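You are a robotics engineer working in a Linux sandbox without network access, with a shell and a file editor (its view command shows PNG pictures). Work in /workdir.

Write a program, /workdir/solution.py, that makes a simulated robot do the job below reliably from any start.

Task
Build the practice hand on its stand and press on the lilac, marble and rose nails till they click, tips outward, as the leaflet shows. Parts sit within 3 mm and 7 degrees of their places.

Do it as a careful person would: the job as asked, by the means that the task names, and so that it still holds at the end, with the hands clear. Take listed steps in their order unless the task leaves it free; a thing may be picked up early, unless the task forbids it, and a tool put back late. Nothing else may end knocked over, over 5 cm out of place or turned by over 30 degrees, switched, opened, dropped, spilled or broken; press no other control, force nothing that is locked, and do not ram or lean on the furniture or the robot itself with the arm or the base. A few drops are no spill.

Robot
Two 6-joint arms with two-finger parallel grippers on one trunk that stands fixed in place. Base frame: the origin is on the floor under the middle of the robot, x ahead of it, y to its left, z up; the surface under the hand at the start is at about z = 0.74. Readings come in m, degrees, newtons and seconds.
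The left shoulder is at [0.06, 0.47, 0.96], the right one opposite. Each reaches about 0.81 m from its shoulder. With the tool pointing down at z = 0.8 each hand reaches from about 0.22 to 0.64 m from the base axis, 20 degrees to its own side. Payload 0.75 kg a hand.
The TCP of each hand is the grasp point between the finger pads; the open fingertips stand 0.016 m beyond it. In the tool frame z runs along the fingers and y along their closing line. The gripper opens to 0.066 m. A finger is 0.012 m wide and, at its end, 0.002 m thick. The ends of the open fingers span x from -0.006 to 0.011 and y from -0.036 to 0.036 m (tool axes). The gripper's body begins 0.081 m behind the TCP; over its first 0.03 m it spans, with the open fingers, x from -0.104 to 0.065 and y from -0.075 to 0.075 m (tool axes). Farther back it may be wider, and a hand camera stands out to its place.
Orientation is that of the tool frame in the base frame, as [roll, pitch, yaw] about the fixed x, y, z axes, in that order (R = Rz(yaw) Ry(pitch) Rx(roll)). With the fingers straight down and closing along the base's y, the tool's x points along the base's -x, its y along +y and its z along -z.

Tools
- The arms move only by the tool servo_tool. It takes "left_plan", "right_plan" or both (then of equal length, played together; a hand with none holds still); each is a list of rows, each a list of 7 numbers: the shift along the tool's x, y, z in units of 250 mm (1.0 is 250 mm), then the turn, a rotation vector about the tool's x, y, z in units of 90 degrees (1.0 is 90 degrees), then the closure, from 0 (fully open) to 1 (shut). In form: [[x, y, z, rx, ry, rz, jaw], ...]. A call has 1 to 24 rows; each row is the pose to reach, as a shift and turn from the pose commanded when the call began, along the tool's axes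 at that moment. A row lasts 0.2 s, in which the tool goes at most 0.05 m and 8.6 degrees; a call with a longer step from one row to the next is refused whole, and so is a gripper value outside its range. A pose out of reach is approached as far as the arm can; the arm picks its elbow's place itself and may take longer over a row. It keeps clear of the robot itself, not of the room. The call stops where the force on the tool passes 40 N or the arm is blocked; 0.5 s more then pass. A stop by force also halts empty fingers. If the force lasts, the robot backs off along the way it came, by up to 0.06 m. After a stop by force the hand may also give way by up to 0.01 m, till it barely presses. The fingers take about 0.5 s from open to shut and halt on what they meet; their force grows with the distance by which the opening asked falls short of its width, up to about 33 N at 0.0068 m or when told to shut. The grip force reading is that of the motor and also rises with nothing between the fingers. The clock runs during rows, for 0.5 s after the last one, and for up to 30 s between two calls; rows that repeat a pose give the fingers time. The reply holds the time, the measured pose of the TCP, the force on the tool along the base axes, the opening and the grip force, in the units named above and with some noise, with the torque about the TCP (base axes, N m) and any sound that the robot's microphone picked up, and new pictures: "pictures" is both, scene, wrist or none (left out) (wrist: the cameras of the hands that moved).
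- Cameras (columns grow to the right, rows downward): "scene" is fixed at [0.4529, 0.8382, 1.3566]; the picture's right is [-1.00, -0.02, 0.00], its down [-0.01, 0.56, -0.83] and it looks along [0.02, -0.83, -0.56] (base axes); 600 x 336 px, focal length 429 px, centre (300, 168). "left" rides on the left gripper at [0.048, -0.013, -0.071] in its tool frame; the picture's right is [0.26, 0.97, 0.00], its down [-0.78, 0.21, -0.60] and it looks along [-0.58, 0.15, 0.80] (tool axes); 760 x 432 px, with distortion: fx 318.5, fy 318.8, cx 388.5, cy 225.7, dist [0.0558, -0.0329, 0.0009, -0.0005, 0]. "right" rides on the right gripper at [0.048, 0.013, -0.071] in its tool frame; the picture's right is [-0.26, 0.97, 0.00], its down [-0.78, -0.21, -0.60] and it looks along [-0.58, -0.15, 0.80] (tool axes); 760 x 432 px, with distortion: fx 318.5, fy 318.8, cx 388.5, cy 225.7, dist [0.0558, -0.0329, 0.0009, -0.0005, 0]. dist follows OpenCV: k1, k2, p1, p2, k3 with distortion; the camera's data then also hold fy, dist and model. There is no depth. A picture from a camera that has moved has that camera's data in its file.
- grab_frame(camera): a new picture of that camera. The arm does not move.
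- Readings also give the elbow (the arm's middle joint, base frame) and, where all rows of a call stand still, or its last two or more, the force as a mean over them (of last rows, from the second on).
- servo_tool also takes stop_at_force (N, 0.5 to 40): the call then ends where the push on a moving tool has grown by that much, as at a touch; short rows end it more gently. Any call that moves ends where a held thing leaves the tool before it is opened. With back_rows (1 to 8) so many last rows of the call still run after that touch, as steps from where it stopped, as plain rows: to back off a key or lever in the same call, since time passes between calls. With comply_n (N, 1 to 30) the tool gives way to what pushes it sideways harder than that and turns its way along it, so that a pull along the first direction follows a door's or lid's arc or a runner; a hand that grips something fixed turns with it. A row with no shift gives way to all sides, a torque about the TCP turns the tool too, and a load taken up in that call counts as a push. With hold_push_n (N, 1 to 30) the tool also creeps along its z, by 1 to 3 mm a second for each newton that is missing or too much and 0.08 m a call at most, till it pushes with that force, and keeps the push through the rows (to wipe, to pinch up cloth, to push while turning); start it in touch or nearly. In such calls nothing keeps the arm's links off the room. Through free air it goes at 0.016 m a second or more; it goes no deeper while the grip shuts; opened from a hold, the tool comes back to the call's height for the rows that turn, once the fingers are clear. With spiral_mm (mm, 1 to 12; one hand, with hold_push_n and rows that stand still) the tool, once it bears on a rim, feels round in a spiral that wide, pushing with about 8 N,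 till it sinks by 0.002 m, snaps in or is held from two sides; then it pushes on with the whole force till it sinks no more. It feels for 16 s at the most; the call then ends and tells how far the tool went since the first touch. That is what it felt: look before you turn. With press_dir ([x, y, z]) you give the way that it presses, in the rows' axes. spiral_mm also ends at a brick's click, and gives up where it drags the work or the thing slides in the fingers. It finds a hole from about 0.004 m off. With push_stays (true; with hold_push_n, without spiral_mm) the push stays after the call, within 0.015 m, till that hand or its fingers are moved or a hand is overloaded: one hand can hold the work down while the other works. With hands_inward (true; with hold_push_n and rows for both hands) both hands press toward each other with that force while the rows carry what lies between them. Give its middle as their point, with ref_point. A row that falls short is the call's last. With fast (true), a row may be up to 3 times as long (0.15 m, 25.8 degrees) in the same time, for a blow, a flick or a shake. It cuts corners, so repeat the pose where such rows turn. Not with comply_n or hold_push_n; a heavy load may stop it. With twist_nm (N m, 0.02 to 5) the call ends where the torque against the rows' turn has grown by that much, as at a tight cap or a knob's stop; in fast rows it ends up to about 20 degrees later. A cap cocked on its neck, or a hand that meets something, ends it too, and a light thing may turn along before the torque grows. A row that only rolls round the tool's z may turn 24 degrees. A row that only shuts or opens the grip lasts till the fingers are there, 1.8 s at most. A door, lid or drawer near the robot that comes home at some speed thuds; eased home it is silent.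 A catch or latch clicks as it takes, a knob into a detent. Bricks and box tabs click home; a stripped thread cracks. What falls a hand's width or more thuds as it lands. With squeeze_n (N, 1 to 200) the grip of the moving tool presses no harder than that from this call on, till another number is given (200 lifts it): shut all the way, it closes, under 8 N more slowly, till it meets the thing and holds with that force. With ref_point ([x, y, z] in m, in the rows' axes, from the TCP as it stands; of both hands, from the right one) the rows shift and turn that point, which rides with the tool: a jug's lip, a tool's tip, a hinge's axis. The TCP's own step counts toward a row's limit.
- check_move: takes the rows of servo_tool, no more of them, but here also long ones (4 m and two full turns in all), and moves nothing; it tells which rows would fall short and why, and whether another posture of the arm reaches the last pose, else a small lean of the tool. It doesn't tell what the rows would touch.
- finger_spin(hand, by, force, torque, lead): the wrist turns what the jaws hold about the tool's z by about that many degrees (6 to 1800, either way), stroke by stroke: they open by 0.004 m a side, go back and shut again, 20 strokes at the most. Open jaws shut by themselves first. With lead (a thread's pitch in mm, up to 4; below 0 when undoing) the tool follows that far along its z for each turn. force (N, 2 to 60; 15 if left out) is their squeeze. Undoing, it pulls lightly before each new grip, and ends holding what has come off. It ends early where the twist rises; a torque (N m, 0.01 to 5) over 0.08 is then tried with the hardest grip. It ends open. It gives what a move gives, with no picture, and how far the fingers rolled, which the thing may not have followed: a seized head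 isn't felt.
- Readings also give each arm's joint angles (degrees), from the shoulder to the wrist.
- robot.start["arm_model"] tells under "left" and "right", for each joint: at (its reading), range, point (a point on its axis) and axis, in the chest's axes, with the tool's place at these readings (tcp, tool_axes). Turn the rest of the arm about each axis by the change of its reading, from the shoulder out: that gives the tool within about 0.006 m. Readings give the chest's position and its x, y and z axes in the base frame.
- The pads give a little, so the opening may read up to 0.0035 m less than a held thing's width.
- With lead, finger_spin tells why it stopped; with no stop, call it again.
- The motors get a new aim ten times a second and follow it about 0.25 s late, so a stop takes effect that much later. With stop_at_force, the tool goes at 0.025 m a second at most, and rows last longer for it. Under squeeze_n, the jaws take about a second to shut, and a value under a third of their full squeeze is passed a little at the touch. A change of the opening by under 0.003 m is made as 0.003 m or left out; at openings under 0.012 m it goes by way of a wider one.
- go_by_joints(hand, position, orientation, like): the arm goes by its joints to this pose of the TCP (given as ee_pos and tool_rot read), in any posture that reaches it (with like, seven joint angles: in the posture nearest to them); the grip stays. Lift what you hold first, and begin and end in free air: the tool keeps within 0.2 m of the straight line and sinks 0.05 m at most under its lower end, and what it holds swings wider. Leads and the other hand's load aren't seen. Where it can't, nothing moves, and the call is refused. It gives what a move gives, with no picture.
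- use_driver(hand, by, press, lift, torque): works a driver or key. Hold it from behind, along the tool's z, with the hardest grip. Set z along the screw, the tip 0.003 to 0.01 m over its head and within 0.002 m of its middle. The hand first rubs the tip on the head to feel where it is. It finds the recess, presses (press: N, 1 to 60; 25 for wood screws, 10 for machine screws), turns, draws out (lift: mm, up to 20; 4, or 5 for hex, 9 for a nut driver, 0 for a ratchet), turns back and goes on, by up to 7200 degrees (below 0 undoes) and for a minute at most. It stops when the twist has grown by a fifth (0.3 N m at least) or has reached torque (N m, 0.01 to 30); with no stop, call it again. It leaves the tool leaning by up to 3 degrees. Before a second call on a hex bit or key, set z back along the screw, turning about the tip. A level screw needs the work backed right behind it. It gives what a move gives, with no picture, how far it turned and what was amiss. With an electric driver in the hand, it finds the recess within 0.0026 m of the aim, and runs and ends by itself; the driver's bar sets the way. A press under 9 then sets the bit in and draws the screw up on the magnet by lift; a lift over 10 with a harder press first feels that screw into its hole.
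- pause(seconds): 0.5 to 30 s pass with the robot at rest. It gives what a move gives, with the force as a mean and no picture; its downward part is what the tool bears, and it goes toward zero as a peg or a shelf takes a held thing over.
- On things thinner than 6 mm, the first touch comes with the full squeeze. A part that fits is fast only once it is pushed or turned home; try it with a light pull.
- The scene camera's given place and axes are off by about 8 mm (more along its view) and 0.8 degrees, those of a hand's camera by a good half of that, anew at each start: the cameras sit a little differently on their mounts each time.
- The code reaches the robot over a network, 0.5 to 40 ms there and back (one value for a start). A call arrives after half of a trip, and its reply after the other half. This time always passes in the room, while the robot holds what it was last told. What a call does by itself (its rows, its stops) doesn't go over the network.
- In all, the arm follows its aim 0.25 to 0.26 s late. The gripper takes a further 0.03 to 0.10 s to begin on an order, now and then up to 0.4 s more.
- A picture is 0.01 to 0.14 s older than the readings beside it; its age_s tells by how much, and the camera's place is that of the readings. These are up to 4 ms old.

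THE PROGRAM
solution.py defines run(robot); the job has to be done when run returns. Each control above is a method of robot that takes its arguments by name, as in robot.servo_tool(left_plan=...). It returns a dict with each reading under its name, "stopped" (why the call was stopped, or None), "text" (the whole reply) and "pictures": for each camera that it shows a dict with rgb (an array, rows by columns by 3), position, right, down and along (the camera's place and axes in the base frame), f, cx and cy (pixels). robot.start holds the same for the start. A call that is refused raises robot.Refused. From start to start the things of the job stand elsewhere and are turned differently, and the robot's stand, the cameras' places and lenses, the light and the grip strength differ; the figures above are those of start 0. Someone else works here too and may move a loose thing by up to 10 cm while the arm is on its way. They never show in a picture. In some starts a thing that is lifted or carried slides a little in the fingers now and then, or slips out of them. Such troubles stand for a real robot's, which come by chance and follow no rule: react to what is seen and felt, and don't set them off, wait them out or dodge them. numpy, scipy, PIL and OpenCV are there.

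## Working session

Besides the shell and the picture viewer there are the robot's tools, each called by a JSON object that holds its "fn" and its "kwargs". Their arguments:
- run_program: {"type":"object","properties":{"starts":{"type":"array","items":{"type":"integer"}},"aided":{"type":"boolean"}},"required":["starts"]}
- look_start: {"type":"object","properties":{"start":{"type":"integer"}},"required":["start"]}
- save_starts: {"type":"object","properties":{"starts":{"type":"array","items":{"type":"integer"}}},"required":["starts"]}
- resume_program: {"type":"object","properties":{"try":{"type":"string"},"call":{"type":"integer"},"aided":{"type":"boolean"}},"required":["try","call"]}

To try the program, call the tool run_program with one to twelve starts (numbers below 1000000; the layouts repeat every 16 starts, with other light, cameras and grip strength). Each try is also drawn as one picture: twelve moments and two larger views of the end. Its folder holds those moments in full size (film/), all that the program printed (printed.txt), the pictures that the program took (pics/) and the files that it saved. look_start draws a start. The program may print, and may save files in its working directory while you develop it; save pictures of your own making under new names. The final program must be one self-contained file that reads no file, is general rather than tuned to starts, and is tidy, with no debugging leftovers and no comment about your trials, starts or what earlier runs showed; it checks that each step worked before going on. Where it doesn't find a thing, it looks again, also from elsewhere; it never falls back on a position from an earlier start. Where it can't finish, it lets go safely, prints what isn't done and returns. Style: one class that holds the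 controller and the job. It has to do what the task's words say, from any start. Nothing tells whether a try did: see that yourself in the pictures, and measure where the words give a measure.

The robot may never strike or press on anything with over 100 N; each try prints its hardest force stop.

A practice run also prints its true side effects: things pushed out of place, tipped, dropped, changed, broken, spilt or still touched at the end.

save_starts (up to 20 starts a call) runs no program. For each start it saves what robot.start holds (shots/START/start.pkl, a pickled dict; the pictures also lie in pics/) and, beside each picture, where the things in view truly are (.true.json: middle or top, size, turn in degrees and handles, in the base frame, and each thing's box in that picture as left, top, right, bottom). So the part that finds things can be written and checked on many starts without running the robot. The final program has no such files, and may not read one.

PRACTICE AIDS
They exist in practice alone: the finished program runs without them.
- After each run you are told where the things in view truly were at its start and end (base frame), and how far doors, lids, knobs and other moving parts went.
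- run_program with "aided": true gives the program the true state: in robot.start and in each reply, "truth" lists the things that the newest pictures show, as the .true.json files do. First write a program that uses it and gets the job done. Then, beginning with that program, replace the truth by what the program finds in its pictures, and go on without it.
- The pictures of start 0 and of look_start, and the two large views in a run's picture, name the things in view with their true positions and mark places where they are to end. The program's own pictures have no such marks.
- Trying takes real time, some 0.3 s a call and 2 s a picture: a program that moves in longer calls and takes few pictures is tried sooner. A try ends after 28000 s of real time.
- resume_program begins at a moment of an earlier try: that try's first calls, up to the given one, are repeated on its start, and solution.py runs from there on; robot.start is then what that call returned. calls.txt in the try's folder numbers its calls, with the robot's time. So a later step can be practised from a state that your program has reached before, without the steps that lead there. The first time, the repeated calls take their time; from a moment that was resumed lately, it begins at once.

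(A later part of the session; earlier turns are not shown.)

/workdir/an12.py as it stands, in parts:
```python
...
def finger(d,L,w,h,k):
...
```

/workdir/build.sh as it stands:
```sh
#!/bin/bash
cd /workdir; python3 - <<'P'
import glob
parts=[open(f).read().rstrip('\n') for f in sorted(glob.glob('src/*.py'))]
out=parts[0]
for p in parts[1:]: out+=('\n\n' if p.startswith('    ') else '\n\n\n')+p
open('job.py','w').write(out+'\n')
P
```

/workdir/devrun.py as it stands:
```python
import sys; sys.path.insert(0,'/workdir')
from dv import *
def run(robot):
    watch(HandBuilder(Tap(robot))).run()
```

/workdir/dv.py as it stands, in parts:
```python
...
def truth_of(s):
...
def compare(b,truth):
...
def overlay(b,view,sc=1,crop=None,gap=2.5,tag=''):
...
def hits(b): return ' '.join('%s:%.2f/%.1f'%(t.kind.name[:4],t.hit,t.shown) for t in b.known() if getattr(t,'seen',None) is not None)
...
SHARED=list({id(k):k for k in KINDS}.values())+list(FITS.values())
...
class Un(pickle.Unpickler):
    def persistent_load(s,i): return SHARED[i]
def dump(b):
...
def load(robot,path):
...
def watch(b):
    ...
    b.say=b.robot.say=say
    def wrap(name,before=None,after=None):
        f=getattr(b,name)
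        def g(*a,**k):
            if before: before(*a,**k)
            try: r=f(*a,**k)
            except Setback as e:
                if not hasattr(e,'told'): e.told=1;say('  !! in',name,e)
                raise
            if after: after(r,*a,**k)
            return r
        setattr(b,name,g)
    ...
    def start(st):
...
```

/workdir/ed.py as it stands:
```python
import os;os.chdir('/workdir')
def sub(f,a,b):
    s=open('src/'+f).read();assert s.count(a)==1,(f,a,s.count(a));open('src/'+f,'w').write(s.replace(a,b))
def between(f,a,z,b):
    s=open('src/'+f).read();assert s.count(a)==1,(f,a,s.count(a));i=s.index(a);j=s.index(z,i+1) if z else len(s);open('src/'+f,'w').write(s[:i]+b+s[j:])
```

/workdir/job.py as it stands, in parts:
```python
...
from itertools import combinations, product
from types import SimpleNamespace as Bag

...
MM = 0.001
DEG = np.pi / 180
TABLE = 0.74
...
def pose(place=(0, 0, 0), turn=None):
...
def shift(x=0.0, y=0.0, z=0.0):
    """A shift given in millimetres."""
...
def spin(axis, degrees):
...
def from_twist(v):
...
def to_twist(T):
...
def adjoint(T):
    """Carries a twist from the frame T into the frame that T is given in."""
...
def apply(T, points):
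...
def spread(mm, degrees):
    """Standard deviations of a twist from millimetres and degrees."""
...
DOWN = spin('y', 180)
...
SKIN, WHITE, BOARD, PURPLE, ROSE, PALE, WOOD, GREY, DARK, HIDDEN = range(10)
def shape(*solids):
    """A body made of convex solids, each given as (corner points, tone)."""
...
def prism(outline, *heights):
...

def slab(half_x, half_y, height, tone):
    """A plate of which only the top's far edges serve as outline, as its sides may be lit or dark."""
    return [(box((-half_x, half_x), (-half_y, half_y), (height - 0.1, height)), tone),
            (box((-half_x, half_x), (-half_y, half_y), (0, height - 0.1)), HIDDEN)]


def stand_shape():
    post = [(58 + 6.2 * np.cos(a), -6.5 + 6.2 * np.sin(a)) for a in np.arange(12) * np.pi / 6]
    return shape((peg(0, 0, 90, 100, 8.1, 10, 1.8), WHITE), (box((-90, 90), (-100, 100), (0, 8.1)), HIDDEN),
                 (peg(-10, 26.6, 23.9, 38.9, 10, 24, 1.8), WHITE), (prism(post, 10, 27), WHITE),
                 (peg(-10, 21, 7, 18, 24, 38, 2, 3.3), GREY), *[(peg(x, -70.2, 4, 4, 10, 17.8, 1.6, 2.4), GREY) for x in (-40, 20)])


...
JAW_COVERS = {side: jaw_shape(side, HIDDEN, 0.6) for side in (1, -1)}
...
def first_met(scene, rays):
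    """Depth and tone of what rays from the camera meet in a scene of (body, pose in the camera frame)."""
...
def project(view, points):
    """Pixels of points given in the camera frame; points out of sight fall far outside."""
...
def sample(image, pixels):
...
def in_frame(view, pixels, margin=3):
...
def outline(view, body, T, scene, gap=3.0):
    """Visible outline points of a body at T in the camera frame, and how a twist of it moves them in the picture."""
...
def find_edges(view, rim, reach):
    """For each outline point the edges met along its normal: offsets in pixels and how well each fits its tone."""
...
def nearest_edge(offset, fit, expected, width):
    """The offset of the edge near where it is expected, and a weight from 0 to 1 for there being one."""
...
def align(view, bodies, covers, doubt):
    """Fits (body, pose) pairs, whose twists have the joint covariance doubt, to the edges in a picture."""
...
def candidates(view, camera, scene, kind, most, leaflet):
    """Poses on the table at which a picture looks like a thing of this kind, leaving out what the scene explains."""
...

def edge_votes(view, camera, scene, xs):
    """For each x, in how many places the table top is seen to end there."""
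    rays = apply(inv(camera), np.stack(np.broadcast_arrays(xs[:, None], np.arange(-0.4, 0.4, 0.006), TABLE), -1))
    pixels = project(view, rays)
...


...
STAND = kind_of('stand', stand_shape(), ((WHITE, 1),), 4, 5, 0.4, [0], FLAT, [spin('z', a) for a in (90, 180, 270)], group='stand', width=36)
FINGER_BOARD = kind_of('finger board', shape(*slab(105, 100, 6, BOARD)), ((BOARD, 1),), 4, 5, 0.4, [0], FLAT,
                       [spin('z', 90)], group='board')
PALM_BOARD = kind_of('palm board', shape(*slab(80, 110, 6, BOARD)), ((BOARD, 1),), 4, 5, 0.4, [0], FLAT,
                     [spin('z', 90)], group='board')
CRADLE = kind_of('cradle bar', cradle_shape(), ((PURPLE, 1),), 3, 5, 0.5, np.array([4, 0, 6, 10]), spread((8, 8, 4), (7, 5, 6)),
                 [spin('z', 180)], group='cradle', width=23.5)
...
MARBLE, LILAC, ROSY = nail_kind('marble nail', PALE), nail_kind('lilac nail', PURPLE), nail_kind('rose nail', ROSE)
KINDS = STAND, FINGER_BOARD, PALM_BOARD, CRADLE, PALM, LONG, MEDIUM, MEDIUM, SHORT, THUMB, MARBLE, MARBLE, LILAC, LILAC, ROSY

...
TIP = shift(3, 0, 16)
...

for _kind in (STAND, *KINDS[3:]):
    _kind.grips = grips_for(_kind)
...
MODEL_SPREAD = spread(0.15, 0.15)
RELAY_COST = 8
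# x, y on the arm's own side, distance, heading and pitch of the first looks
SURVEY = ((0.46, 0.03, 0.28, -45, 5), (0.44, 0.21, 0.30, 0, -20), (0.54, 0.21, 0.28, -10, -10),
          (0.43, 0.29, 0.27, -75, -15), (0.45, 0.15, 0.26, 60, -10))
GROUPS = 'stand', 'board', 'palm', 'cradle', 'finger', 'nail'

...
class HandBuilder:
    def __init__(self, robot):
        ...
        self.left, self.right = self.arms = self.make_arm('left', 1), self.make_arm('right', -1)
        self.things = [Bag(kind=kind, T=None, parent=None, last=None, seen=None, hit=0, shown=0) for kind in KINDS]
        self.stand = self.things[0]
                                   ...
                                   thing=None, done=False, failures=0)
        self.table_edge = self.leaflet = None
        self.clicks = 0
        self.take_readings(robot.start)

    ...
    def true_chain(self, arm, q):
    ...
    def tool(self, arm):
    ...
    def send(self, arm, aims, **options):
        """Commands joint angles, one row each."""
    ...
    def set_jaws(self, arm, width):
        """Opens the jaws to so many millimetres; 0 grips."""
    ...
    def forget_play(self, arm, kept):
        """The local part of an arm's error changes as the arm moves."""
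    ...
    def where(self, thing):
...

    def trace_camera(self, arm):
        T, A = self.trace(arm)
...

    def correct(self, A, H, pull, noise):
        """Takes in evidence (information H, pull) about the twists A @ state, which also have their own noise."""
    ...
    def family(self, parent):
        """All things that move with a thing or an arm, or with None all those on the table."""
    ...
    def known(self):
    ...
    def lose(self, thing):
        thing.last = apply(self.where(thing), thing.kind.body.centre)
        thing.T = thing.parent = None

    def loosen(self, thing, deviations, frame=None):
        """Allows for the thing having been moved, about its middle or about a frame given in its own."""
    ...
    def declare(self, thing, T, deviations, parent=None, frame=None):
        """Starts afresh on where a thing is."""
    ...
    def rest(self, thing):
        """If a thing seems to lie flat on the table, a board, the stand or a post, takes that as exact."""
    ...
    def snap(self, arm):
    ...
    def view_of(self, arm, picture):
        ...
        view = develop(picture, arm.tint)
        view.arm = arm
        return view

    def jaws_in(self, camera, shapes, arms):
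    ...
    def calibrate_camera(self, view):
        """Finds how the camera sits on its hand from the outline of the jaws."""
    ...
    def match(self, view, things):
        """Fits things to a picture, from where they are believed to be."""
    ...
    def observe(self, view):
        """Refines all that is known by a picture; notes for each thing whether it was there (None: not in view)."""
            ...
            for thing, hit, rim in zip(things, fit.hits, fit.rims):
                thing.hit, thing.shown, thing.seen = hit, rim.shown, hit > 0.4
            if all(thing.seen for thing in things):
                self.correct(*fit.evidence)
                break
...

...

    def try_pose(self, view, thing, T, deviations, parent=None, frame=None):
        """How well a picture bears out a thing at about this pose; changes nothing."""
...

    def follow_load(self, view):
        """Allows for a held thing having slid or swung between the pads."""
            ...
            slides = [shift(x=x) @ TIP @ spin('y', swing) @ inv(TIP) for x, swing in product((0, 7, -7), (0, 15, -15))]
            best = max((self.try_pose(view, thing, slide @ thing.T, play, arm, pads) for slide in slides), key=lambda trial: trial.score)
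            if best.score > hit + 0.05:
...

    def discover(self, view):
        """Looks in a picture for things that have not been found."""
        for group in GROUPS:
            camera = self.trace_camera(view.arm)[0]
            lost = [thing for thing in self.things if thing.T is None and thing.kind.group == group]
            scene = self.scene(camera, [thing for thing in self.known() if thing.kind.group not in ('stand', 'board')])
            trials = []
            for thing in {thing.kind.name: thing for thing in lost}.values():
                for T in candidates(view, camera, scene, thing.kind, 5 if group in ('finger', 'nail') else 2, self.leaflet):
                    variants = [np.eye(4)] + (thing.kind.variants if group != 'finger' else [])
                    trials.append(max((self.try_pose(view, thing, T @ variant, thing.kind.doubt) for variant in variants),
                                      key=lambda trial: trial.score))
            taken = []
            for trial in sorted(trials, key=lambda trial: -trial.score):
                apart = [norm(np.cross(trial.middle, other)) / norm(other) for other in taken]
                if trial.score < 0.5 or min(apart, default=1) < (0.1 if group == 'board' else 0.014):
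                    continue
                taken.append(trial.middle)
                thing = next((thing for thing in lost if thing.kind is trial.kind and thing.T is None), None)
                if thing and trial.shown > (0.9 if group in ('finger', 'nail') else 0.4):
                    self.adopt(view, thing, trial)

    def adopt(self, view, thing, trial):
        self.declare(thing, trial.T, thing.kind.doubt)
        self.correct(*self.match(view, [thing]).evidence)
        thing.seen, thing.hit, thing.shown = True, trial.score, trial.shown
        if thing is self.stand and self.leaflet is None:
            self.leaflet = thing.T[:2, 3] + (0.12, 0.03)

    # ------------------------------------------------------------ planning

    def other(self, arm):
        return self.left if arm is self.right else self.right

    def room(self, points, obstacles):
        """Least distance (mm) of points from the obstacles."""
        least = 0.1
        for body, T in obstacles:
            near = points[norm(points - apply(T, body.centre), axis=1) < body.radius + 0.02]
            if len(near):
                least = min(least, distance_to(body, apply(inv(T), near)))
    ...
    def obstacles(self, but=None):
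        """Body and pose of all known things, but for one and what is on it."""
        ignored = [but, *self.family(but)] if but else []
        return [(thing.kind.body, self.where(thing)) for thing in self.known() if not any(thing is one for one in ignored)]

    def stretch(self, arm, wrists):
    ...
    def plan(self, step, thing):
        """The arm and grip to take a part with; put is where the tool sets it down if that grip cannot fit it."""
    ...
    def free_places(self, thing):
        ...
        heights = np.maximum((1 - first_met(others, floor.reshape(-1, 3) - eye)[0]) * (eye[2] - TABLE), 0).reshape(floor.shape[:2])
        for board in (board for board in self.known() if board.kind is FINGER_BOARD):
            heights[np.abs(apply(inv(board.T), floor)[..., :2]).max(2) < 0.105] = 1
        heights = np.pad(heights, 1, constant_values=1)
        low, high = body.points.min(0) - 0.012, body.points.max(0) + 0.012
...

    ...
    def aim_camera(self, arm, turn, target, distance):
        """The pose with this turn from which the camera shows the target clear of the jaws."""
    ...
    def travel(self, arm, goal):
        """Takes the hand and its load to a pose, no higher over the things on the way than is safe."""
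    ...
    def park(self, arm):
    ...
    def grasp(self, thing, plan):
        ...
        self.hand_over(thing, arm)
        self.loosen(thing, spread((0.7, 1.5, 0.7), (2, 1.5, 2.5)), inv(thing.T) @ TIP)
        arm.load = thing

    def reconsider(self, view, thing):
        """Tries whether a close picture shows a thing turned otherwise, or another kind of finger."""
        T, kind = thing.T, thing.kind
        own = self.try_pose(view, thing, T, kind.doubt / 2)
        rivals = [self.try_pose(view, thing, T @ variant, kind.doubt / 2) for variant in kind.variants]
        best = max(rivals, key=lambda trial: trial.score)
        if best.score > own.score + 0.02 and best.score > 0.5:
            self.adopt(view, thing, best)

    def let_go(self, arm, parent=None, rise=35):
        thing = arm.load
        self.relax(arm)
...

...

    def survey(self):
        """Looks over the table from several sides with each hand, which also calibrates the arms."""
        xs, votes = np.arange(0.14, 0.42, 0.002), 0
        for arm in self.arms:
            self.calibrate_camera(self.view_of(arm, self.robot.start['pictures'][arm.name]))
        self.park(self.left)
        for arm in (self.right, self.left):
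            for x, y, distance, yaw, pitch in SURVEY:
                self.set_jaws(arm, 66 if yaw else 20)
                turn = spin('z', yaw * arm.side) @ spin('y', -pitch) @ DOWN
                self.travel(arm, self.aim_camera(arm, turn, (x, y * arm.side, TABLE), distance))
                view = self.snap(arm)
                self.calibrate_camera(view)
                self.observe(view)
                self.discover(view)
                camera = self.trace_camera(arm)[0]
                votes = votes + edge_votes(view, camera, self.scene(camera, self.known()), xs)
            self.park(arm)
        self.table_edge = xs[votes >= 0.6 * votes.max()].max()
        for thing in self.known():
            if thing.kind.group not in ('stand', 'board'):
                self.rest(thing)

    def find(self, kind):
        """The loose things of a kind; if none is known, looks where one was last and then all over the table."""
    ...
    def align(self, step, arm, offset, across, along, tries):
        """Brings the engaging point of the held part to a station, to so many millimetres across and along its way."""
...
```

```bash
cd /workdir; cp -r src src_v2; cat > e1.py <<'E'
from ed import *
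between('b1_shapes.py','def slab(','def stand_shape','')
between('b3_kinds.py','FINGER_BOARD = ','CRADLE = ','')
sub('b3_kinds.py','KINDS = STAND, FINGER_BOARD, PALM_BOARD, CRADLE','KINDS = STAND, CRADLE')
sub('b4_grips.py','for _kind in (STAND, *KINDS[3:]):','for _kind in KINDS:')
sub('c_head.py',"GROUPS = 'stand', 'board', 'palm'","GROUPS = 'stand', 'palm'")
sub('c_head.py',"seen=None, hit=0, shown=0)","seen=None, hit=0, best_hit=0, shown=0)")
sub('c_head.py',"        self.table_edge = self.leaflet = None\n","        self.table_edge = self.leaflet = None\n        self.boards = []\n")
between('b2_pictures.py','def edge_votes(',None,'''def floor_votes(view, camera, scene, floor):
    """Where on a grid a picture shows the table top ending towards the robot, and where a board (+) or none (-)."""
    rays = apply(inv(camera), floor)
    pixels = project(view, rays)
    free = in_frame(view, pixels)
    free[free] = np.isinf(first_met(scene, rays[free])[0])
    log = np.log(sample(view.rgb, pixels) + 8)
    ends = np.roll(sample(view.maps[WOOD], pixels), -1, 0) * (norm(log - np.roll(log, 2, 0), axis=2) > 0.2)
    return np.array([ends * cv2.erode(free.astype(np.uint8), np.ones((7, 5), np.uint8)), free * (sample(view.maps[BOARD], pixels) - 0.3)])
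''')
sub('e_see.py','''        view.arm = arm
        return view
''','''        view.arm, view.q, view.width = arm, arm.q, arm.width
        return view
''')
sub('e_see.py','''                thing.hit, thing.shown, thing.seen = hit, rim.shown, hit > 0.4
''','''                thing.hit, thing.shown, thing.seen = hit, rim.shown, hit > 0.4
                thing.best_hit = max(thing.best_hit, hit * (rim.shown > 0.8))
''')
between('e_see.py','    def try_pose(','    def follow_load','''    def try_pose(self, view, thing, kind, T, deviations, parent=None, frame=None):
        """How well a picture bears out that a thing is of this kind and at about this pose; changes nothing."""
        kept = thing.kind, thing.T, thing.parent, self.doubt.copy()
        thing.kind = kind
        self.declare(thing, T, deviations, parent, frame)
        fit = self.match(view, [thing, *self.family(thing)])
        rim = fit.rims[0]
        score = np.mean([hit for hit, own in zip(fit.hits, fit.rims) if len(own.J) > 15]) if len(rim.J) > 15 else 0
        if kind is STAND and score and len(fit.rims) == 1:
            marks = rim.tone == GREY
            found = nearest_edge(*find_edges(view, rim, 4), np.zeros(len(marks)), 2.0)[1][marks]
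            score = min(score, 0.2 + found.sum() / max(len(found), 20))
        middle = apply(self.where(thing) @ from_twist(fit.twists[0]), kind.body.centre)
        thing.kind, thing.T, thing.parent, self.doubt = kept
        return Bag(score=score, shown=rim.shown, T=T, fitted=T @ from_twist(fit.twists[0]), kind=kind, middle=middle)

''')
sub('e_see.py','self.try_pose(view, thing, slide @ thing.T, play, arm, pads) for slide in slides), key=lambda trial: trial.score)','self.try_pose(view, thing, thing.kind, slide @ thing.T, play, arm, pads) for slide in slides), key=SCORE)')
between('e_see.py','    def discover(',None,'''    def discover(self, view):
        """Looks in a picture for things that have not been found; like things compete for each place."""
        for group in GROUPS:
            members = [thing for thing in self.things if thing.kind.group == group]
            spare = next((thing for thing in members if thing.T is None), None)
            if spare is None:
                continue
            camera = self.trace_camera(view.arm)[0]
            scene = self.scene(camera, [thing for thing in self.known() if thing is not self.stand])
            trials = []
            for kind in kinds_like(spare.kind):
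                for T in candidates(view, camera, scene, kind, len(members) + 1, self.leaflet):
                    variants = [np.eye(4)] + (kind.variants if group != 'finger' else [])
                    trials.append(max((self.try_pose(view, spare, kind, T @ variant, kind.doubt) for variant in variants), key=SCORE))
            taken = [self.middle(thing) for thing in self.known() if thing.kind.group == group]
            for trial in sorted(trials, key=SCORE, reverse=True):
                sight = (trial.middle - camera[:3, 3]) / norm(trial.middle - camera[:3, 3])
                if trial.score > 0.5 and all(norm(np.cross(sight, other - trial.middle)) > 0.014 for other in taken):
                    taken.append(trial.middle)
                    if trial.shown > (0.9 if len(members) > 1 else 0.4):
                        self.adopt(view, trial)

    def adopt(self, view, trial):
        """Gives a place to a lost thing of the kind seen there, or to one that has fitted its own place worse."""
        loose = [thing for thing in self.things if thing.kind is trial.kind and thing.parent is None]
        thing = min(loose, key=lambda thing: -1 if thing.T is None else thing.best_hit, default=None)
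        if thing and (thing.T is None or thing.best_hit < trial.score - 0.06):
            self.declare(thing, trial.T, thing.kind.doubt)
            self.correct(*self.match(view, [thing]).evidence)
            thing.seen, thing.hit, thing.best_hit, thing.shown = True, trial.score, trial.score, trial.shown
            if thing is self.stand and self.leaflet is None:
                self.leaflet = thing.T[:2, 3] + (0.12, 0.03)

    def map_table(self, views):
        """Finds the table's front edge and the boards on it."""
        grid = 0.003
        xs, ys = np.arange(0.14, 0.66, grid), np.arange(-0.42, 0.48, grid)
        floor = np.stack(np.broadcast_arrays(xs[:, None], ys, TABLE + 0.002), -1)
        votes = 0
        for view in views:
            mount = view.arm.mount @ from_twist(view.arm.errors[21:])
            camera = self.true_chain(view.arm, view.q)[0] @ mount
            jaws = [(JAW_COVERS[side], inv(mount) @ shift(y=side * view.width / 2)) for side in (1, -1)]
            votes = votes + floor_votes(view, camera, jaws + [(body, inv(camera) @ T) for body, T in self.obstacles()], floor)
        ends = votes[0].sum(1) * (xs < 0.42)
        self.table_edge = xs[ends >= 0.6 * ends.max()].max()
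        patches = cv2.morphologyEx(np.uint8((votes[1] > 0) & (xs[:, None] > self.table_edge)), cv2.MORPH_OPEN, np.ones((3, 3)))
        for contour in cv2.findContours(patches, cv2.RETR_EXTERNAL, cv2.CHAIN_APPROX_SIMPLE)[0]:
            corners = (cv2.boxPoints(cv2.minAreaRect(contour))[:, ::-1] * grid + (xs[0], ys[0])) / MM
            if cv2.contourArea(contour) * grid ** 2 > 0.005:
                self.boards.append(shape((prism(corners, TABLE / MM, TABLE / MM + 6), BOARD)))
''')
sub('e_see.py','''    def trace_camera(self, arm):''','''    def middle(self, thing):
        return apply(self.where(thing), thing.kind.body.centre)

    def trace_camera(self, arm):''')
sub('e_see.py','thing.last = apply(self.where(thing), thing.kind.body.centre)','thing.last = self.middle(thing)')
open('src/b3_kinds.py','a').write('''

def kinds_like(kind):
    return list({other.name: other for other in KINDS if other.group == kind.group}.values())
''')
sub('c_head.py',"RELAY_COST = 8\n","RELAY_COST = 8\nSCORE = attrgetter('score')\n")
sub('a_base.py',"from types import","from operator import attrgetter\nfrom types import")
between('g_handle.py','    def reconsider(','    def let_go','''    def reconsider(self, view, thing):
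        """Tries whether a close picture shows a thing turned otherwise, or another kind of finger."""
        kinds = kinds_like(thing.kind) if thing.kind.group == 'finger' else [thing.kind]
        own, *rivals = [self.try_pose(view, thing, kind, thing.T @ variant, kind.doubt / 2)
                        for kind in sorted(kinds, key=lambda kind: kind is not thing.kind) for variant in (np.eye(4), *kind.variants)]
        best = max(rivals, key=SCORE)
        if best.score > max(own.score + 0.02, 0.5):
            self.lose(thing)
            self.adopt(view, best)

''')
sub('f_plan.py','''        return [(thing.kind.body, self.where(thing)) for thing in self.known() if not any(thing is one for one in ignored)]
''','''        return [(board, np.eye(4)) for board in self.boards] + \\
            [(thing.kind.body, self.where(thing)) for thing in self.known() if not any(thing is one for one in ignored)]
''')
between('f_plan.py','        for board in (board for board in self.known()','        heights = np.pad','''        for post in self.posts:
            heights[norm(floor - post, axis=2) < 0.025] = 1
''')
sub('c_head.py',"        self.boards = []\n","        self.boards, self.posts = [], []\n")
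between('h_job.py','    def survey(','    def find(','''    def survey(self):
        """Looks over the table from several sides with each hand, which also calibrates the arms."""
        views = []
        for arm in self.arms:
            self.calibrate_camera(self.view_of(arm, self.robot.start['pictures'][arm.name]))
        self.park(self.left)
        for arm in (self.right, self.left):
            for x, y, distance, yaw, pitch in SURVEY:
                self.set_jaws(arm, 66 if yaw else 20)
                turn = spin('z', yaw * arm.side) @ spin('y', -pitch) @ DOWN
                self.travel(arm, self.aim_camera(arm, turn, (x, y * arm.side, TABLE), distance))
                views.append(self.snap(arm))
                self.calibrate_camera(views[-1])
                self.observe(views[-1])
                self.discover(views[-1])
            self.park(arm)
        for thing in self.known():
            if thing is not self.stand:
                self.rest(thing)
        self.map_table(views)
        self.posts = [self.middle(thing) for thing in self.known() if thing.kind.group == 'nail']

''')
E
python3 e1.py; ./build.sh; grep -n "board" job.py | head -20
cat > an33.py <<'E'
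from dv import *
# replays a run's survey with the present code
def resurvey(run,show=False):
    d=glob.glob('/workdir/runs/'+run+'*')[0];s=int(d.split('start')[1])
    if not os.path.exists(f'/workdir/shots/{s}/start.pkl'): st=pickle.load(open(d+'/start.pkl','rb'))
    else: st=pickle.load(open(f'/workdir/shots/{s}/start.pkl','rb'))
    b=HandBuilder(Bag(start=st));views=[];ims=[]
    for arm in b.arms: b.calibrate_camera(b.view_of(arm,st['pictures'][arm.name]))
    for f in sorted(glob.glob(d+'/s0*.pkl'))[:10]:
        s_,h,p,tr=pickle.load(open(f,'rb'));old=Un(io.BytesIO(s_)).load();p['rgb']=cv2.imdecode(p['rgb'],1);t=time.time()
        for arm in b.arms:
            q=old[arm.name].q;b.forget_play(arm,np.exp(-norm(q-arm.q)/(40*DEG)));arm.q=q;arm.width=old[arm.name].width
        v=b.view_of(getattr(b,h),p);views.append(v);b.calibrate_camera(v);b.observe(v);b.discover(v)
        if show: print(f[-8:-4],'%.1fs'%(time.time()-t),hits(b));ims.append(overlay(b,v,.66,tag=f[-8:-4]))
    for t in b.known():
        if t is not b.stand: b.rest(t)
    b.map_table(views);print(run,s,'edge %.3f'%b.table_edge,[(B.centre[:2]*1e3).round() for B in b.boards],[np.sort(norm(B.points[B.points[:,2]>.743][1:]-B.points[B.points[:,2]>.743][0],axis=1))[:2]*1e3 for B in b.boards]);print(compare(b,truth_of(s)))
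    if show: grid(ims,3)
    return b
if __name__=='__main__':
    for r in sys.argv[1:]: resurvey(r,len(sys.argv)==2)
E
sed -i 's/^SHARED=.*/SHARED=list({id(k):k for k in KINDS}.values())+list(FITS.values())/' dv.py
python3 - <<'E'
import re
s=open('/workdir/dv.py').read()
s=s.replace("    def persistent_load(s,i): return SHARED[i]","    def persistent_load(s,i): return SHARED[i] if i<len(SHARED) else None")
open('/workdir/dv.py','w').write(s)
E
python3 an33.py 030
```

```text
408:    """Where on a grid a picture shows the table top ending towards the robot, and where a board (+) or none (-)."""
591:        self.boards, self.posts = [], []
887:        """If a thing seems to lie flat on the table, a board, the stand or a post, takes that as exact."""
1034:        """Finds the table's front edge and the boards on it."""
1050:                self.boards.append(shape((prism(corners, TABLE / MM, TABLE / MM + 6), BOARD)))
1069:        return [(board, np.eye(4)) for board in self.boards] + \
0003 4.4s stan:0.76/1.0 long:0.86/1.0 medi:0.86/1.1 medi:0.85/0.9 shor:0.69/1.1
0006 2.9s long:0.87/0.4 medi:0.87/0.8 shor:0.76/1.1 marb:0.89/1.0 lila:0.88/1.0 lila:0.87/1.0 rose:0.88/1.0
0009 2.4s long:0.88/0.6 medi:0.87/1.0 medi:0.87/1.0 shor:0.78/1.1
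0011 3.3s long:0.80/1.1 medi:0.82/1.1 medi:0.80/1.1 shor:0.76/1.1 thum:0.80/1.1 marb:0.82/1.0 marb:0.69/1.0 lila:0.86/1.0 lila:0.82/1.0 rose:0.81/1.0
0014 0.4s long:0.85/1.1 medi:0.85/1.1 medi:0.86/1.1 shor:0.63/0.9 thum:0.86/0.9 marb:0.88/1.0 lila:0.87/1.0 rose:0.87/1.0
0017 0.5s stan:0.79/1.2 long:0.81/1.0 medi:0.77/0.7 shor:0.53/1.1 thum:0.77/1.1 marb:0.85/0.2
0020 1.2s stan:0.79/0.7 crad:0.64/1.0 palm:0.82/0.5 long:0.82/0.6
0023 0.2s stan:0.79/0.5 palm:0.85/0.8
0025 0.2s stan:0.75/1.2 crad:0.84/0.9 palm:0.81/0.9
0028 0.2s stan:0.75/0.7 palm:0.81/1.0
030 15 edge 0.266 [array([ 446., -169.]), array([449., 305.])] [array([198., 207.]), array([158.2, 219.6])]
stand 1,2,-0|-0|t0/0  cradle -1,2,0|-0|t6/0  palm 1,2,-1|-0|t1/0  long f 1,1,0|-0|t0/0  medium 1,1,0|-0|t0/0  medium 0,0,-0|-0|t0/0  short  1,-0,-0|0|t0/0  thumb 0,0,0|-0|t0/0  marble -0,1,1|-2|t0/0  marble -0,1,1|-0|t0/0  lilac  -0,1,1|-2|t0/0  lilac  -0,1,1|-2|t0/0  rose n -0,1,1|-1|t0/0
```

View /workdir/v/a.png

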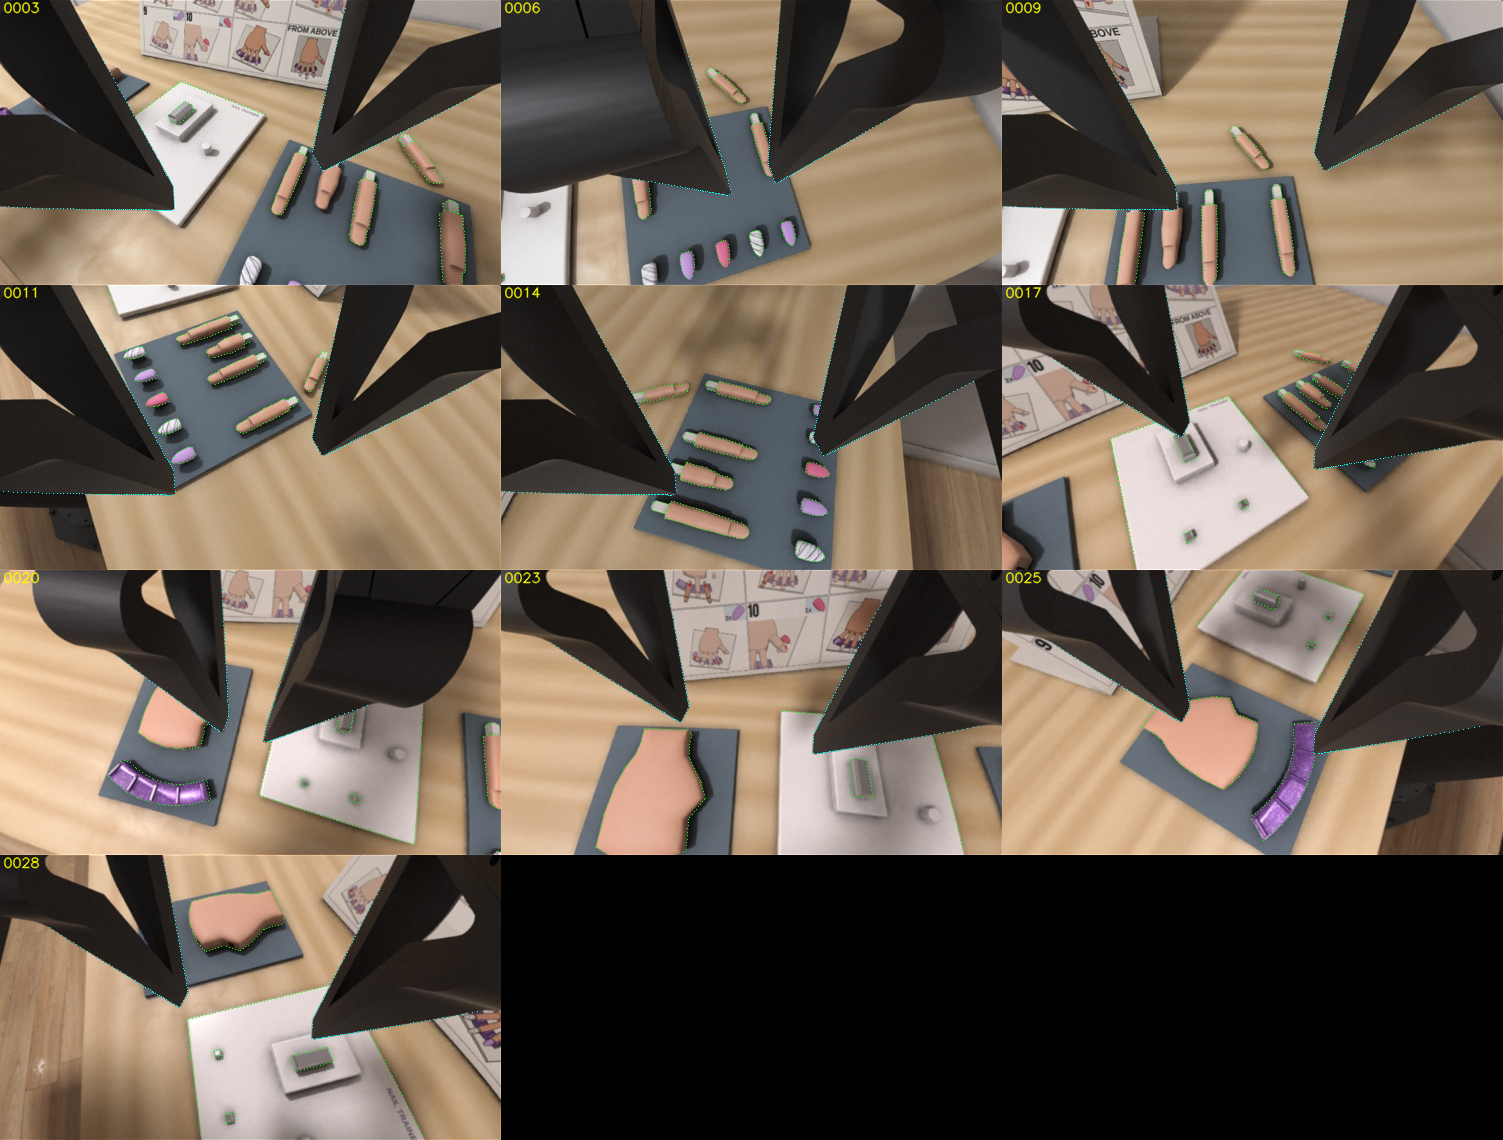

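```bash
cd /workdir; python3 - <<'E'
from dv import *
for s in range(16):
    T=truth_of(s);print(s,' '.join('%s(%.3f,%.3f,%.3f,y%.0f,t%.0f)'%(t['name'][:6],*t['centre'],t['yaw'],t['tilt']) for t in T if t['tilt']>0 or 'cradle' in t['name'] or 'practice palm' in t['name']))
print([t for t in truth_of(15) if 'cradle' in t['name']])
E
python3 - <<'E'
s=open('/workdir/dv.py').read()
s=s.replace("    def wrap(name,before=None,after=None):","""    send=b.send;calls=open('forces.pkl','wb')
    def send2(arm,aims,**k):
        a0,q0=arm.aim,arm.q
        try: return send(arm,aims,**k)
        finally:
            r=b.reply;pickle.dump(dict(n=b.robot.n,arm=arm.name,a0=a0,q0=q0,aims=aims,q=arm.q,f=r[arm.name+'_ft_force'],t=r[arm.name+'_torque'],w=arm.width,tool=b.tool(arm),stopped=r['stopped'],who=[f.name for f in traceback.extract_stack() if f.filename.endswith('job.py')]),calls);calls.flush()
    b.send=send2
    def wrap(name,before=None,after=None):""")
s+='''def forces(run):
    f=open(glob.glob('/workdir/runs/'+run+'*')[0]+'/forces.pkl','rb');o=[]
    while True:
        try: o.append(Bag(**pickle.load(f)))
        except Exception: return o
'''
open('/workdir/dv.py','w').write(s)
E
```

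```text
0 purple(0.325,0.247,0.756,y74,t0) practi(0.491,0.302,0.758,y-57,t0)
1 purple(0.336,0.300,0.755,y-45,t5) practi(0.515,0.258,0.758,y-154,t0)
2 purple(0.384,0.280,0.753,y-105,t8) practi(0.539,0.275,0.758,y76,t0) long p(0.517,-0.045,0.748,y148,t90)
3 purple(0.286,0.204,0.754,y105,t12) practi(0.493,0.277,0.758,y-16,t0) medium(0.433,-0.299,0.749,y-53,t3)
4 purple(0.383,0.266,0.754,y125,t5) practi(0.591,0.284,0.758,y144,t0) medium(0.627,-0.169,0.749,y83,t2)
5 purple(0.317,0.277,0.756,y-96,t0) practi(0.453,0.288,0.758,y59,t0)
6 purple(0.325,0.189,0.755,y63,t6) practi(0.485,0.228,0.758,y16,t0)
7 purple(0.347,0.280,0.756,y-87,t0) practi(0.491,0.284,0.758,y-37,t0) practi(0.499,-0.067,0.754,y107,t14) medium(0.434,-0.310,0.750,y-162,t6)
8 purple(0.317,0.262,0.756,y88,t0) practi(0.465,0.234,0.758,y90,t0) medium(0.412,-0.292,0.752,y49,t9)
9 purple(0.334,0.222,0.756,y-131,t0) practi(0.502,0.222,0.758,y3,t0)
10 purple(0.283,0.195,0.754,y81,t8) practi(0.467,0.246,0.758,y2,t0)
11 purple(0.327,0.221,0.756,y72,t0) practi(0.487,0.257,0.758,y125,t0) medium(0.461,-0.340,0.751,y-125,t11)
12 purple(0.352,0.161,0.756,y8,t0) practi(0.508,0.237,0.758,y-86,t0)
13 purple(0.349,0.245,0.756,y-165,t5) practi(0.516,0.219,0.758,y4,t0)
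14 purple(0.326,0.150,0.755,y72,t4) practi(0.484,0.202,0.758,y-149,t0)
15 purple(0.370,0.303,0.756,y-90,t0) practi(0.482,0.302,0.758,y-90,t0)
[{'name': 'purple cradle bar', 'centre': [0.37, 0.303, 0.756], 'size': [0.136, 0.038, 0.02], 'yaw': -90.0, 'tilt': 0, 'foot_top_z': [0.746, 0.766], 'box': [505, 114, 635, 169]}]
```

```bash
cd /workdir; cat > an34.py <<'E'
from an33 import *
b=resurvey('030');c=get(b,CRADLE);ims=[]
d='runs/030_start15'
c.T=pose((.3693,.3045,.756))@spin('z',-90)@pose(-CRADLE.body.centre);print(c.T[:3,3],CRADLE.body.centre)
for n,crop in((20,(440,30,640,130)),(25,(230,10,430,210)),(31,(280,20,480,280)),(33,(260,0,560,330))):
    s_,h,p,tr=pickle.load(open(d+'/s%04d.pkl'%n,'rb'));old=Un(io.BytesIO(s_)).load();p['rgb']=cv2.imdecode(p['rgb'],1)
    arm=b.left;arm.q=old['left'].q;arm.width=old['left'].width;v=b.view_of(arm,p)
    b.forget_play(arm,0);b.declare(c,c.T,spread((3,3,2),(.1,.1,2)));b.observe(v);print(hits(b),c.T[:3,3])
    sc=min(700/(crop[2]-crop[0]),700/(crop[3]-crop[1]));im=overlay(b,v,sc,crop,gap=4);o=np.zeros((700,700,3),np.uint8);o[:im.shape[0],:im.shape[1]]=im;ims.append(o)
grid(ims,2)
E
python3 an34.py
```

```text
030 15 edge 0.266 [array([ 446., -169.]), array([449., 305.])] [array([198., 207.]), array([158.2, 219.6])]
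stand 1,2,-0|-0|t0/0  cradle -1,2,0|-0|t6/0  palm 1,2,-1|-0|t1/0  long f 1,1,0|-0|t0/0  medium 1,1,0|-0|t0/0  medium 0,0,-0|-0|t0/0  short  1,-0,-0|0|t0/0  thumb 0,0,0|-0|t0/0  marble -0,1,1|-2|t0/0  marble -0,1,1|-0|t0/0  lilac  -0,1,1|-2|t0/0  lilac  -0,1,1|-2|t0/0  rose n -0,1,1|-1|t0/0
[0.4 0.3 0.7] [0. 0. 0.]
stan:0.78/0.7 crad:0.61/1.0 palm:0.82/0.5 long:0.82/0.6 [0.4 0.3 0.7]
stan:0.74/1.2 crad:0.78/0.9 palm:0.82/0.9 [0.4 0.3 0.7]
stan:0.87/0.7 crad:0.59/1.0 palm:0.82/0.8 [0.4 0.3 0.7]
stan:0.88/0.1 crad:0.58/0.8 palm:0.78/0.3 [0.4 0.3 0.7]
```

View /workdir/v/a.png

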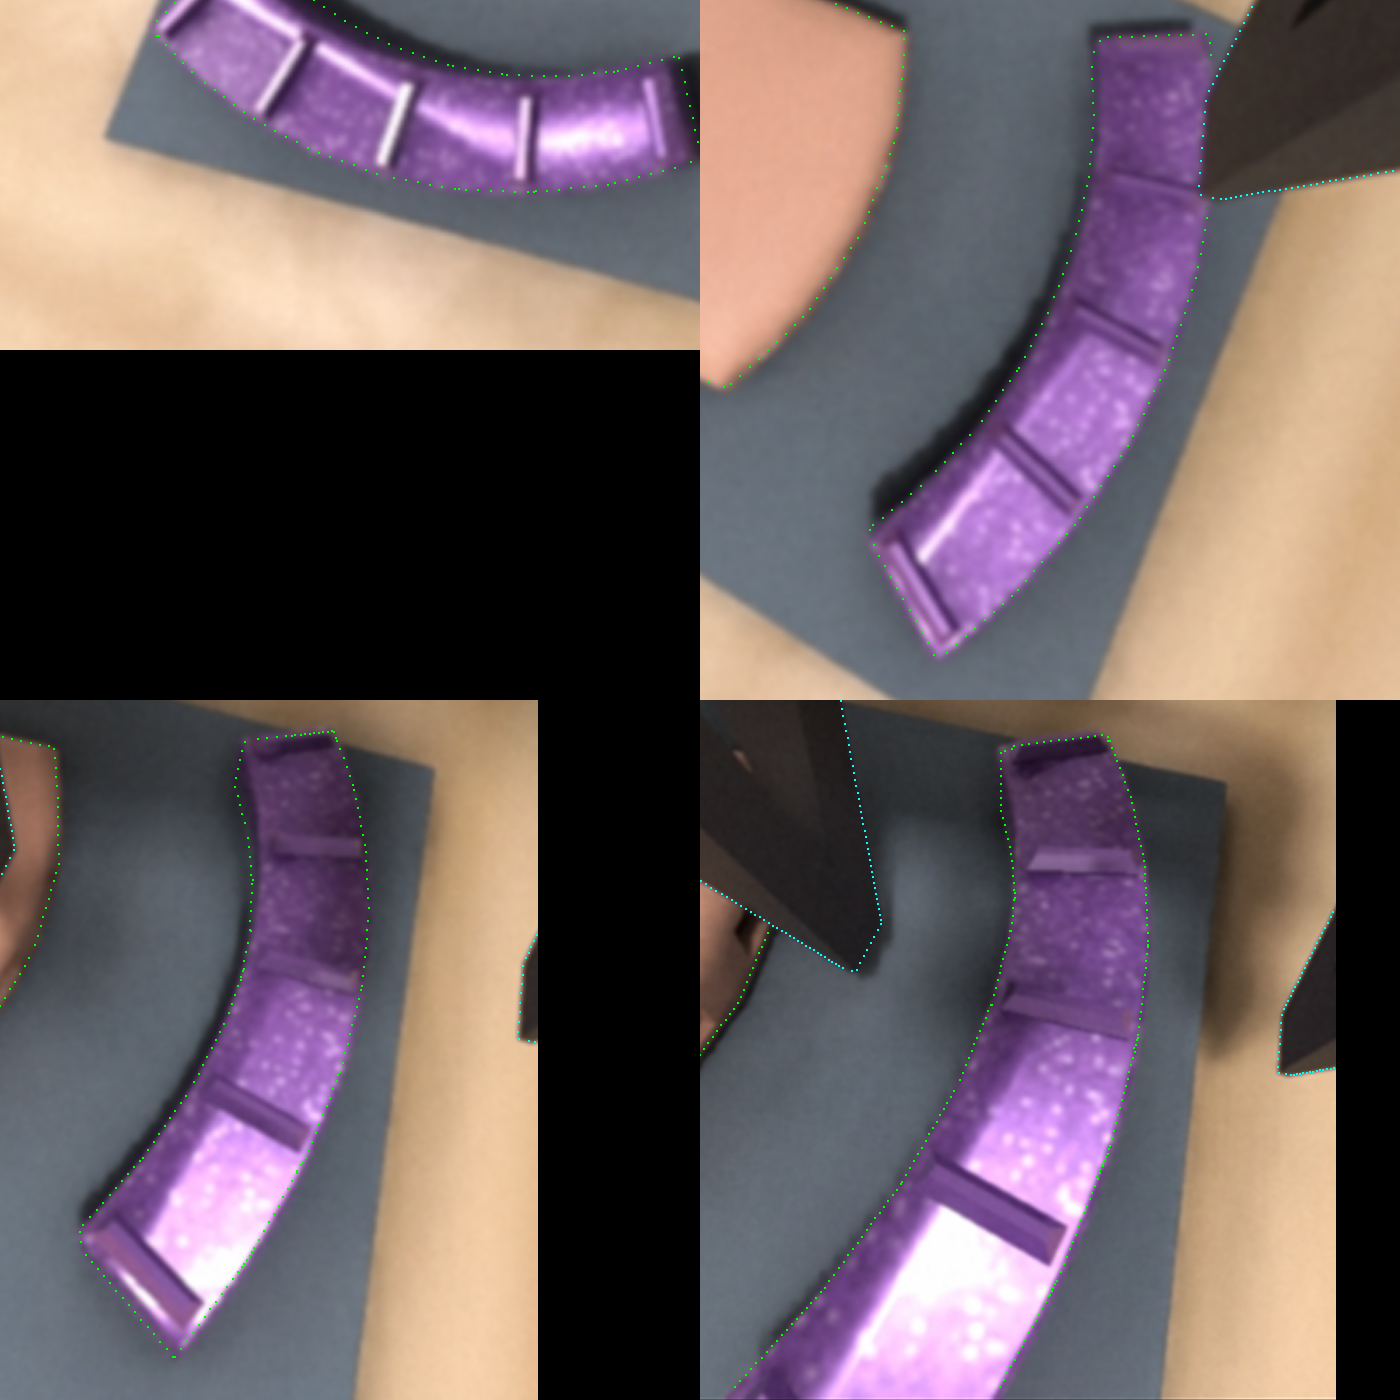

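```bash
cd /workdir; cat > an35.py <<'E'
from an33 import *
from scipy.optimize import least_squares
def cs(r0,r1,z0,z1,ct,cb,ea,ce,rib=20):
    def ring(a,sec): return [(r*np.sin(a*DEG),120-r*np.cos(a*DEG),z) for r,z in sec]
    sec=[(r0+cb,z0),(r1-cb,z0),(r0,z0+cb),(r1,z0+cb),(r0,z1-ct),(r1,z1-ct),(r0+ct,z1),(r1-ct,z1)]
    J=np.linspace(-ea,ea,9)
    def arc(radii, angles): return [(r * np.sin(a * DEG), 120 - r * np.cos(a * DEG)) for r in radii for a in angles]
    return shape(*[(ring(J[k],sec)+ring(J[k+1],sec),PURPLE) for k in range(8)],*[(prism(arc((116, 136), (a - 0.7, a + 0.7)), 16, rib), PURPLE) for a in (-27.8, -14, 0, 14, 27.8)])
b=resurvey('030');c=get(b,CRADLE);d='runs/030_start15';data=[]
c.T=pose((.370,.3045,.756))@spin('z',-90)@pose(-CRADLE.body.centre);T0=c.T.copy()
for n in (20,25,31,33):
    s_,h,p,tr=pickle.load(open(d+'/s%04d.pkl'%n,'rb'));old=Un(io.BytesIO(s_)).load();p['rgb']=cv2.imdecode(p['rgb'],1)
    arm=b.left;arm.q=old['left'].q;arm.width=old['left'].width;v=b.view_of(arm,p);b.forget_play(arm,0);c.T=None;b.observe(v)
    cam=b.trace_camera(arm)[0];data.append((v,cam,b.scene(cam,b.known())))
def score(body,show=False):
    # joint pose over all pictures, each with a small own offset
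    T=T0.copy();out=[]
    for it in range(3):
        H=np.diag(spread((8,8,4),(7,5,6))**-2);g=-H@to_twist(inv(T0)@T);hs=[];rs=[]
        for v,cam,sc in data:
            f=align(v,[(body,inv(cam)@T)],sc,np.diag(spread(1.5,2)**2));N=np.diag(spread(.4,.15)**2);K=inv(np.eye(6)+f.H@N);H=H+K@f.H;g=g+K@f.pull;hs.append(f.hits[0])
            r=outline(v,body,inv(cam)@T@from_twist(f.twists[0]),sc);o,w=nearest_edge(*find_edges(v,r,5),np.zeros(len(r.J)),2.);rs.append(np.sqrt((w*o*o).sum()/w.sum()))
        T=T@from_twist(solve(H,g))
    return tw(inv(T0)@T),np.round(hs,2).tolist(),np.round(rs,2).tolist()
print('now',*score(CRADLE.body))
for a in [(114,138,0,17,2,2,29.5,0),(114,138,0,18,2,2,29.5,0),(114,138,0,17,1.2,1.2,29.5,0),(114,138,0,17.5,1.5,2,29.3,0),(114,138,0,17.5,1.5,3,29.3,0),(114,138,0,17.5,2.5,2.5,29.3,0),(114,138,0,16.5,1.5,1.5,29.3,0),(114.2,137.8,0,17.5,1.2,2,29.3,0)]:
    print(a,*score(cs(*a)))
E
python3 an35.py
```

```text
030 15 edge 0.266 [array([ 446., -169.]), array([449., 305.])] [array([198., 207.]), array([158.2, 219.6])]
stand 1,2,-0|-0|t0/0  cradle -1,2,0|-0|t6/0  palm 1,2,-1|-0|t1/0  long f 1,1,0|-0|t0/0  medium 1,1,0|-0|t0/0  medium 0,0,-0|-0|t0/0  short  1,-0,-0|0|t0/0  thumb 0,0,0|-0|t0/0  marble -0,1,1|-2|t0/0  marble -0,1,1|-0|t0/0  lilac  -0,1,1|-2|t0/0  lilac  -0,1,1|-2|t0/0  rose n -0,1,1|-1|t0/0
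now [-0.  -1.1 -0.4 -2.1  0.5 -0.7] [0.63, 0.83, 0.6, 0.57] [1.32, 1.24, 1.43, 1.41]
(114, 138, 0, 17, 2, 2, 29.5, 0) [ 0.1 -1.4  0.1 -3.6  0.5 -0.8] [0.65, 0.84, 0.57, 0.55] [1.27, 1.2, 1.41, 1.51]
(114, 138, 0, 18, 2, 2, 29.5, 0) [ 0.3 -1.2 -0.8 -2.7  0.2 -0.7] [0.64, 0.83, 0.57, 0.59] [1.33, 1.26, 1.41, 1.38]
(114, 138, 0, 17, 1.2, 1.2, 29.5, 0) [ 0.1 -1.3 -0.5 -3.2  0.3 -0.8] [0.65, 0.83, 0.57, 0.56] [1.33, 1.18, 1.46, 1.4]
(114, 138, 0, 17.5, 1.5, 2, 29.3, 0) [-0.1 -1.3 -0.4 -3.3  0.3 -0.8] [0.63, 0.84, 0.57, 0.57] [1.3, 1.12, 1.46, 1.4]
(114, 138, 0, 17.5, 1.5, 3, 29.3, 0) [-0.  -1.2 -0.3 -2.9  0.3 -0.8] [0.64, 0.83, 0.57, 0.58] [1.27, 1.12, 1.43, 1.47]
(114, 138, 0, 17.5, 2.5, 2.5, 29.3, 0) [-0.2 -1.4  0.2 -3.7  0.5 -0.9] [0.65, 0.83, 0.58, 0.56] [1.27, 1.09, 1.47, 1.46]
(114, 138, 0, 16.5, 1.5, 1.5, 29.3, 0) [-0.1 -1.2  0.4 -3.3  0.5 -0.9] [0.63, 0.83, 0.57, 0.56] [1.32, 1.05, 1.47, 1.59]
(114.2, 137.8, 0, 17.5, 1.2, 2, 29.3, 0) [-0.  -1.   0.3 -2.2  0.6 -0.7] [0.63, 0.84, 0.59, 0.56] [1.3, 1.22, 1.42, 1.46]
```

```bash
cd /workdir; cat > e1.py <<'E'
from ed import *
sub('g_handle.py','''        self.loosen(thing, spread((0.7, 1.5, 0.7), (2, 1.5, 2.5)), inv(thing.T) @ TIP)
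        arm.load = thing
''','''        arm.load, pads = thing, inv(thing.T) @ TIP
        self.loosen(thing, spread((0.7, 2, 0.7), (4, 1.5, 4)), pads)
        if not plan.grip.askew:
            # the pads centre a part and square it up
            A, noise = np.zeros((3, len(self.doubt))), np.diag([0.6 * MM, 1.5 * DEG, 1.5 * DEG]) ** 2
            A[:, thing.slots] = adjoint(inv(pads))[1::2]
            self.correct(A, inv(noise), solve(noise, to_twist(inv(plan.hold @ TIP) @ pads)[1::2]), 0)
''')
E
python3 e1.py; ./build.sh; python3 - <<'E'
from job import *
# sign check: part displaced in the tool by d -> measurement must be -d
hold=CRADLE.grips[6].T;d=from_twist(np.array([0,.002,0,.03,0,-.02]))
T=TIP@d@inv(TIP)@inv(hold);pads=inv(T)@TIP
print(to_twist(inv(hold@TIP)@pads))
E
cp devrun.py solution.py
```

```text
[ 3.99913339e-05 -1.99870014e-03  5.99870008e-05 -3.00000000e-02
  0.00000000e+00  2.00000000e-02]
```

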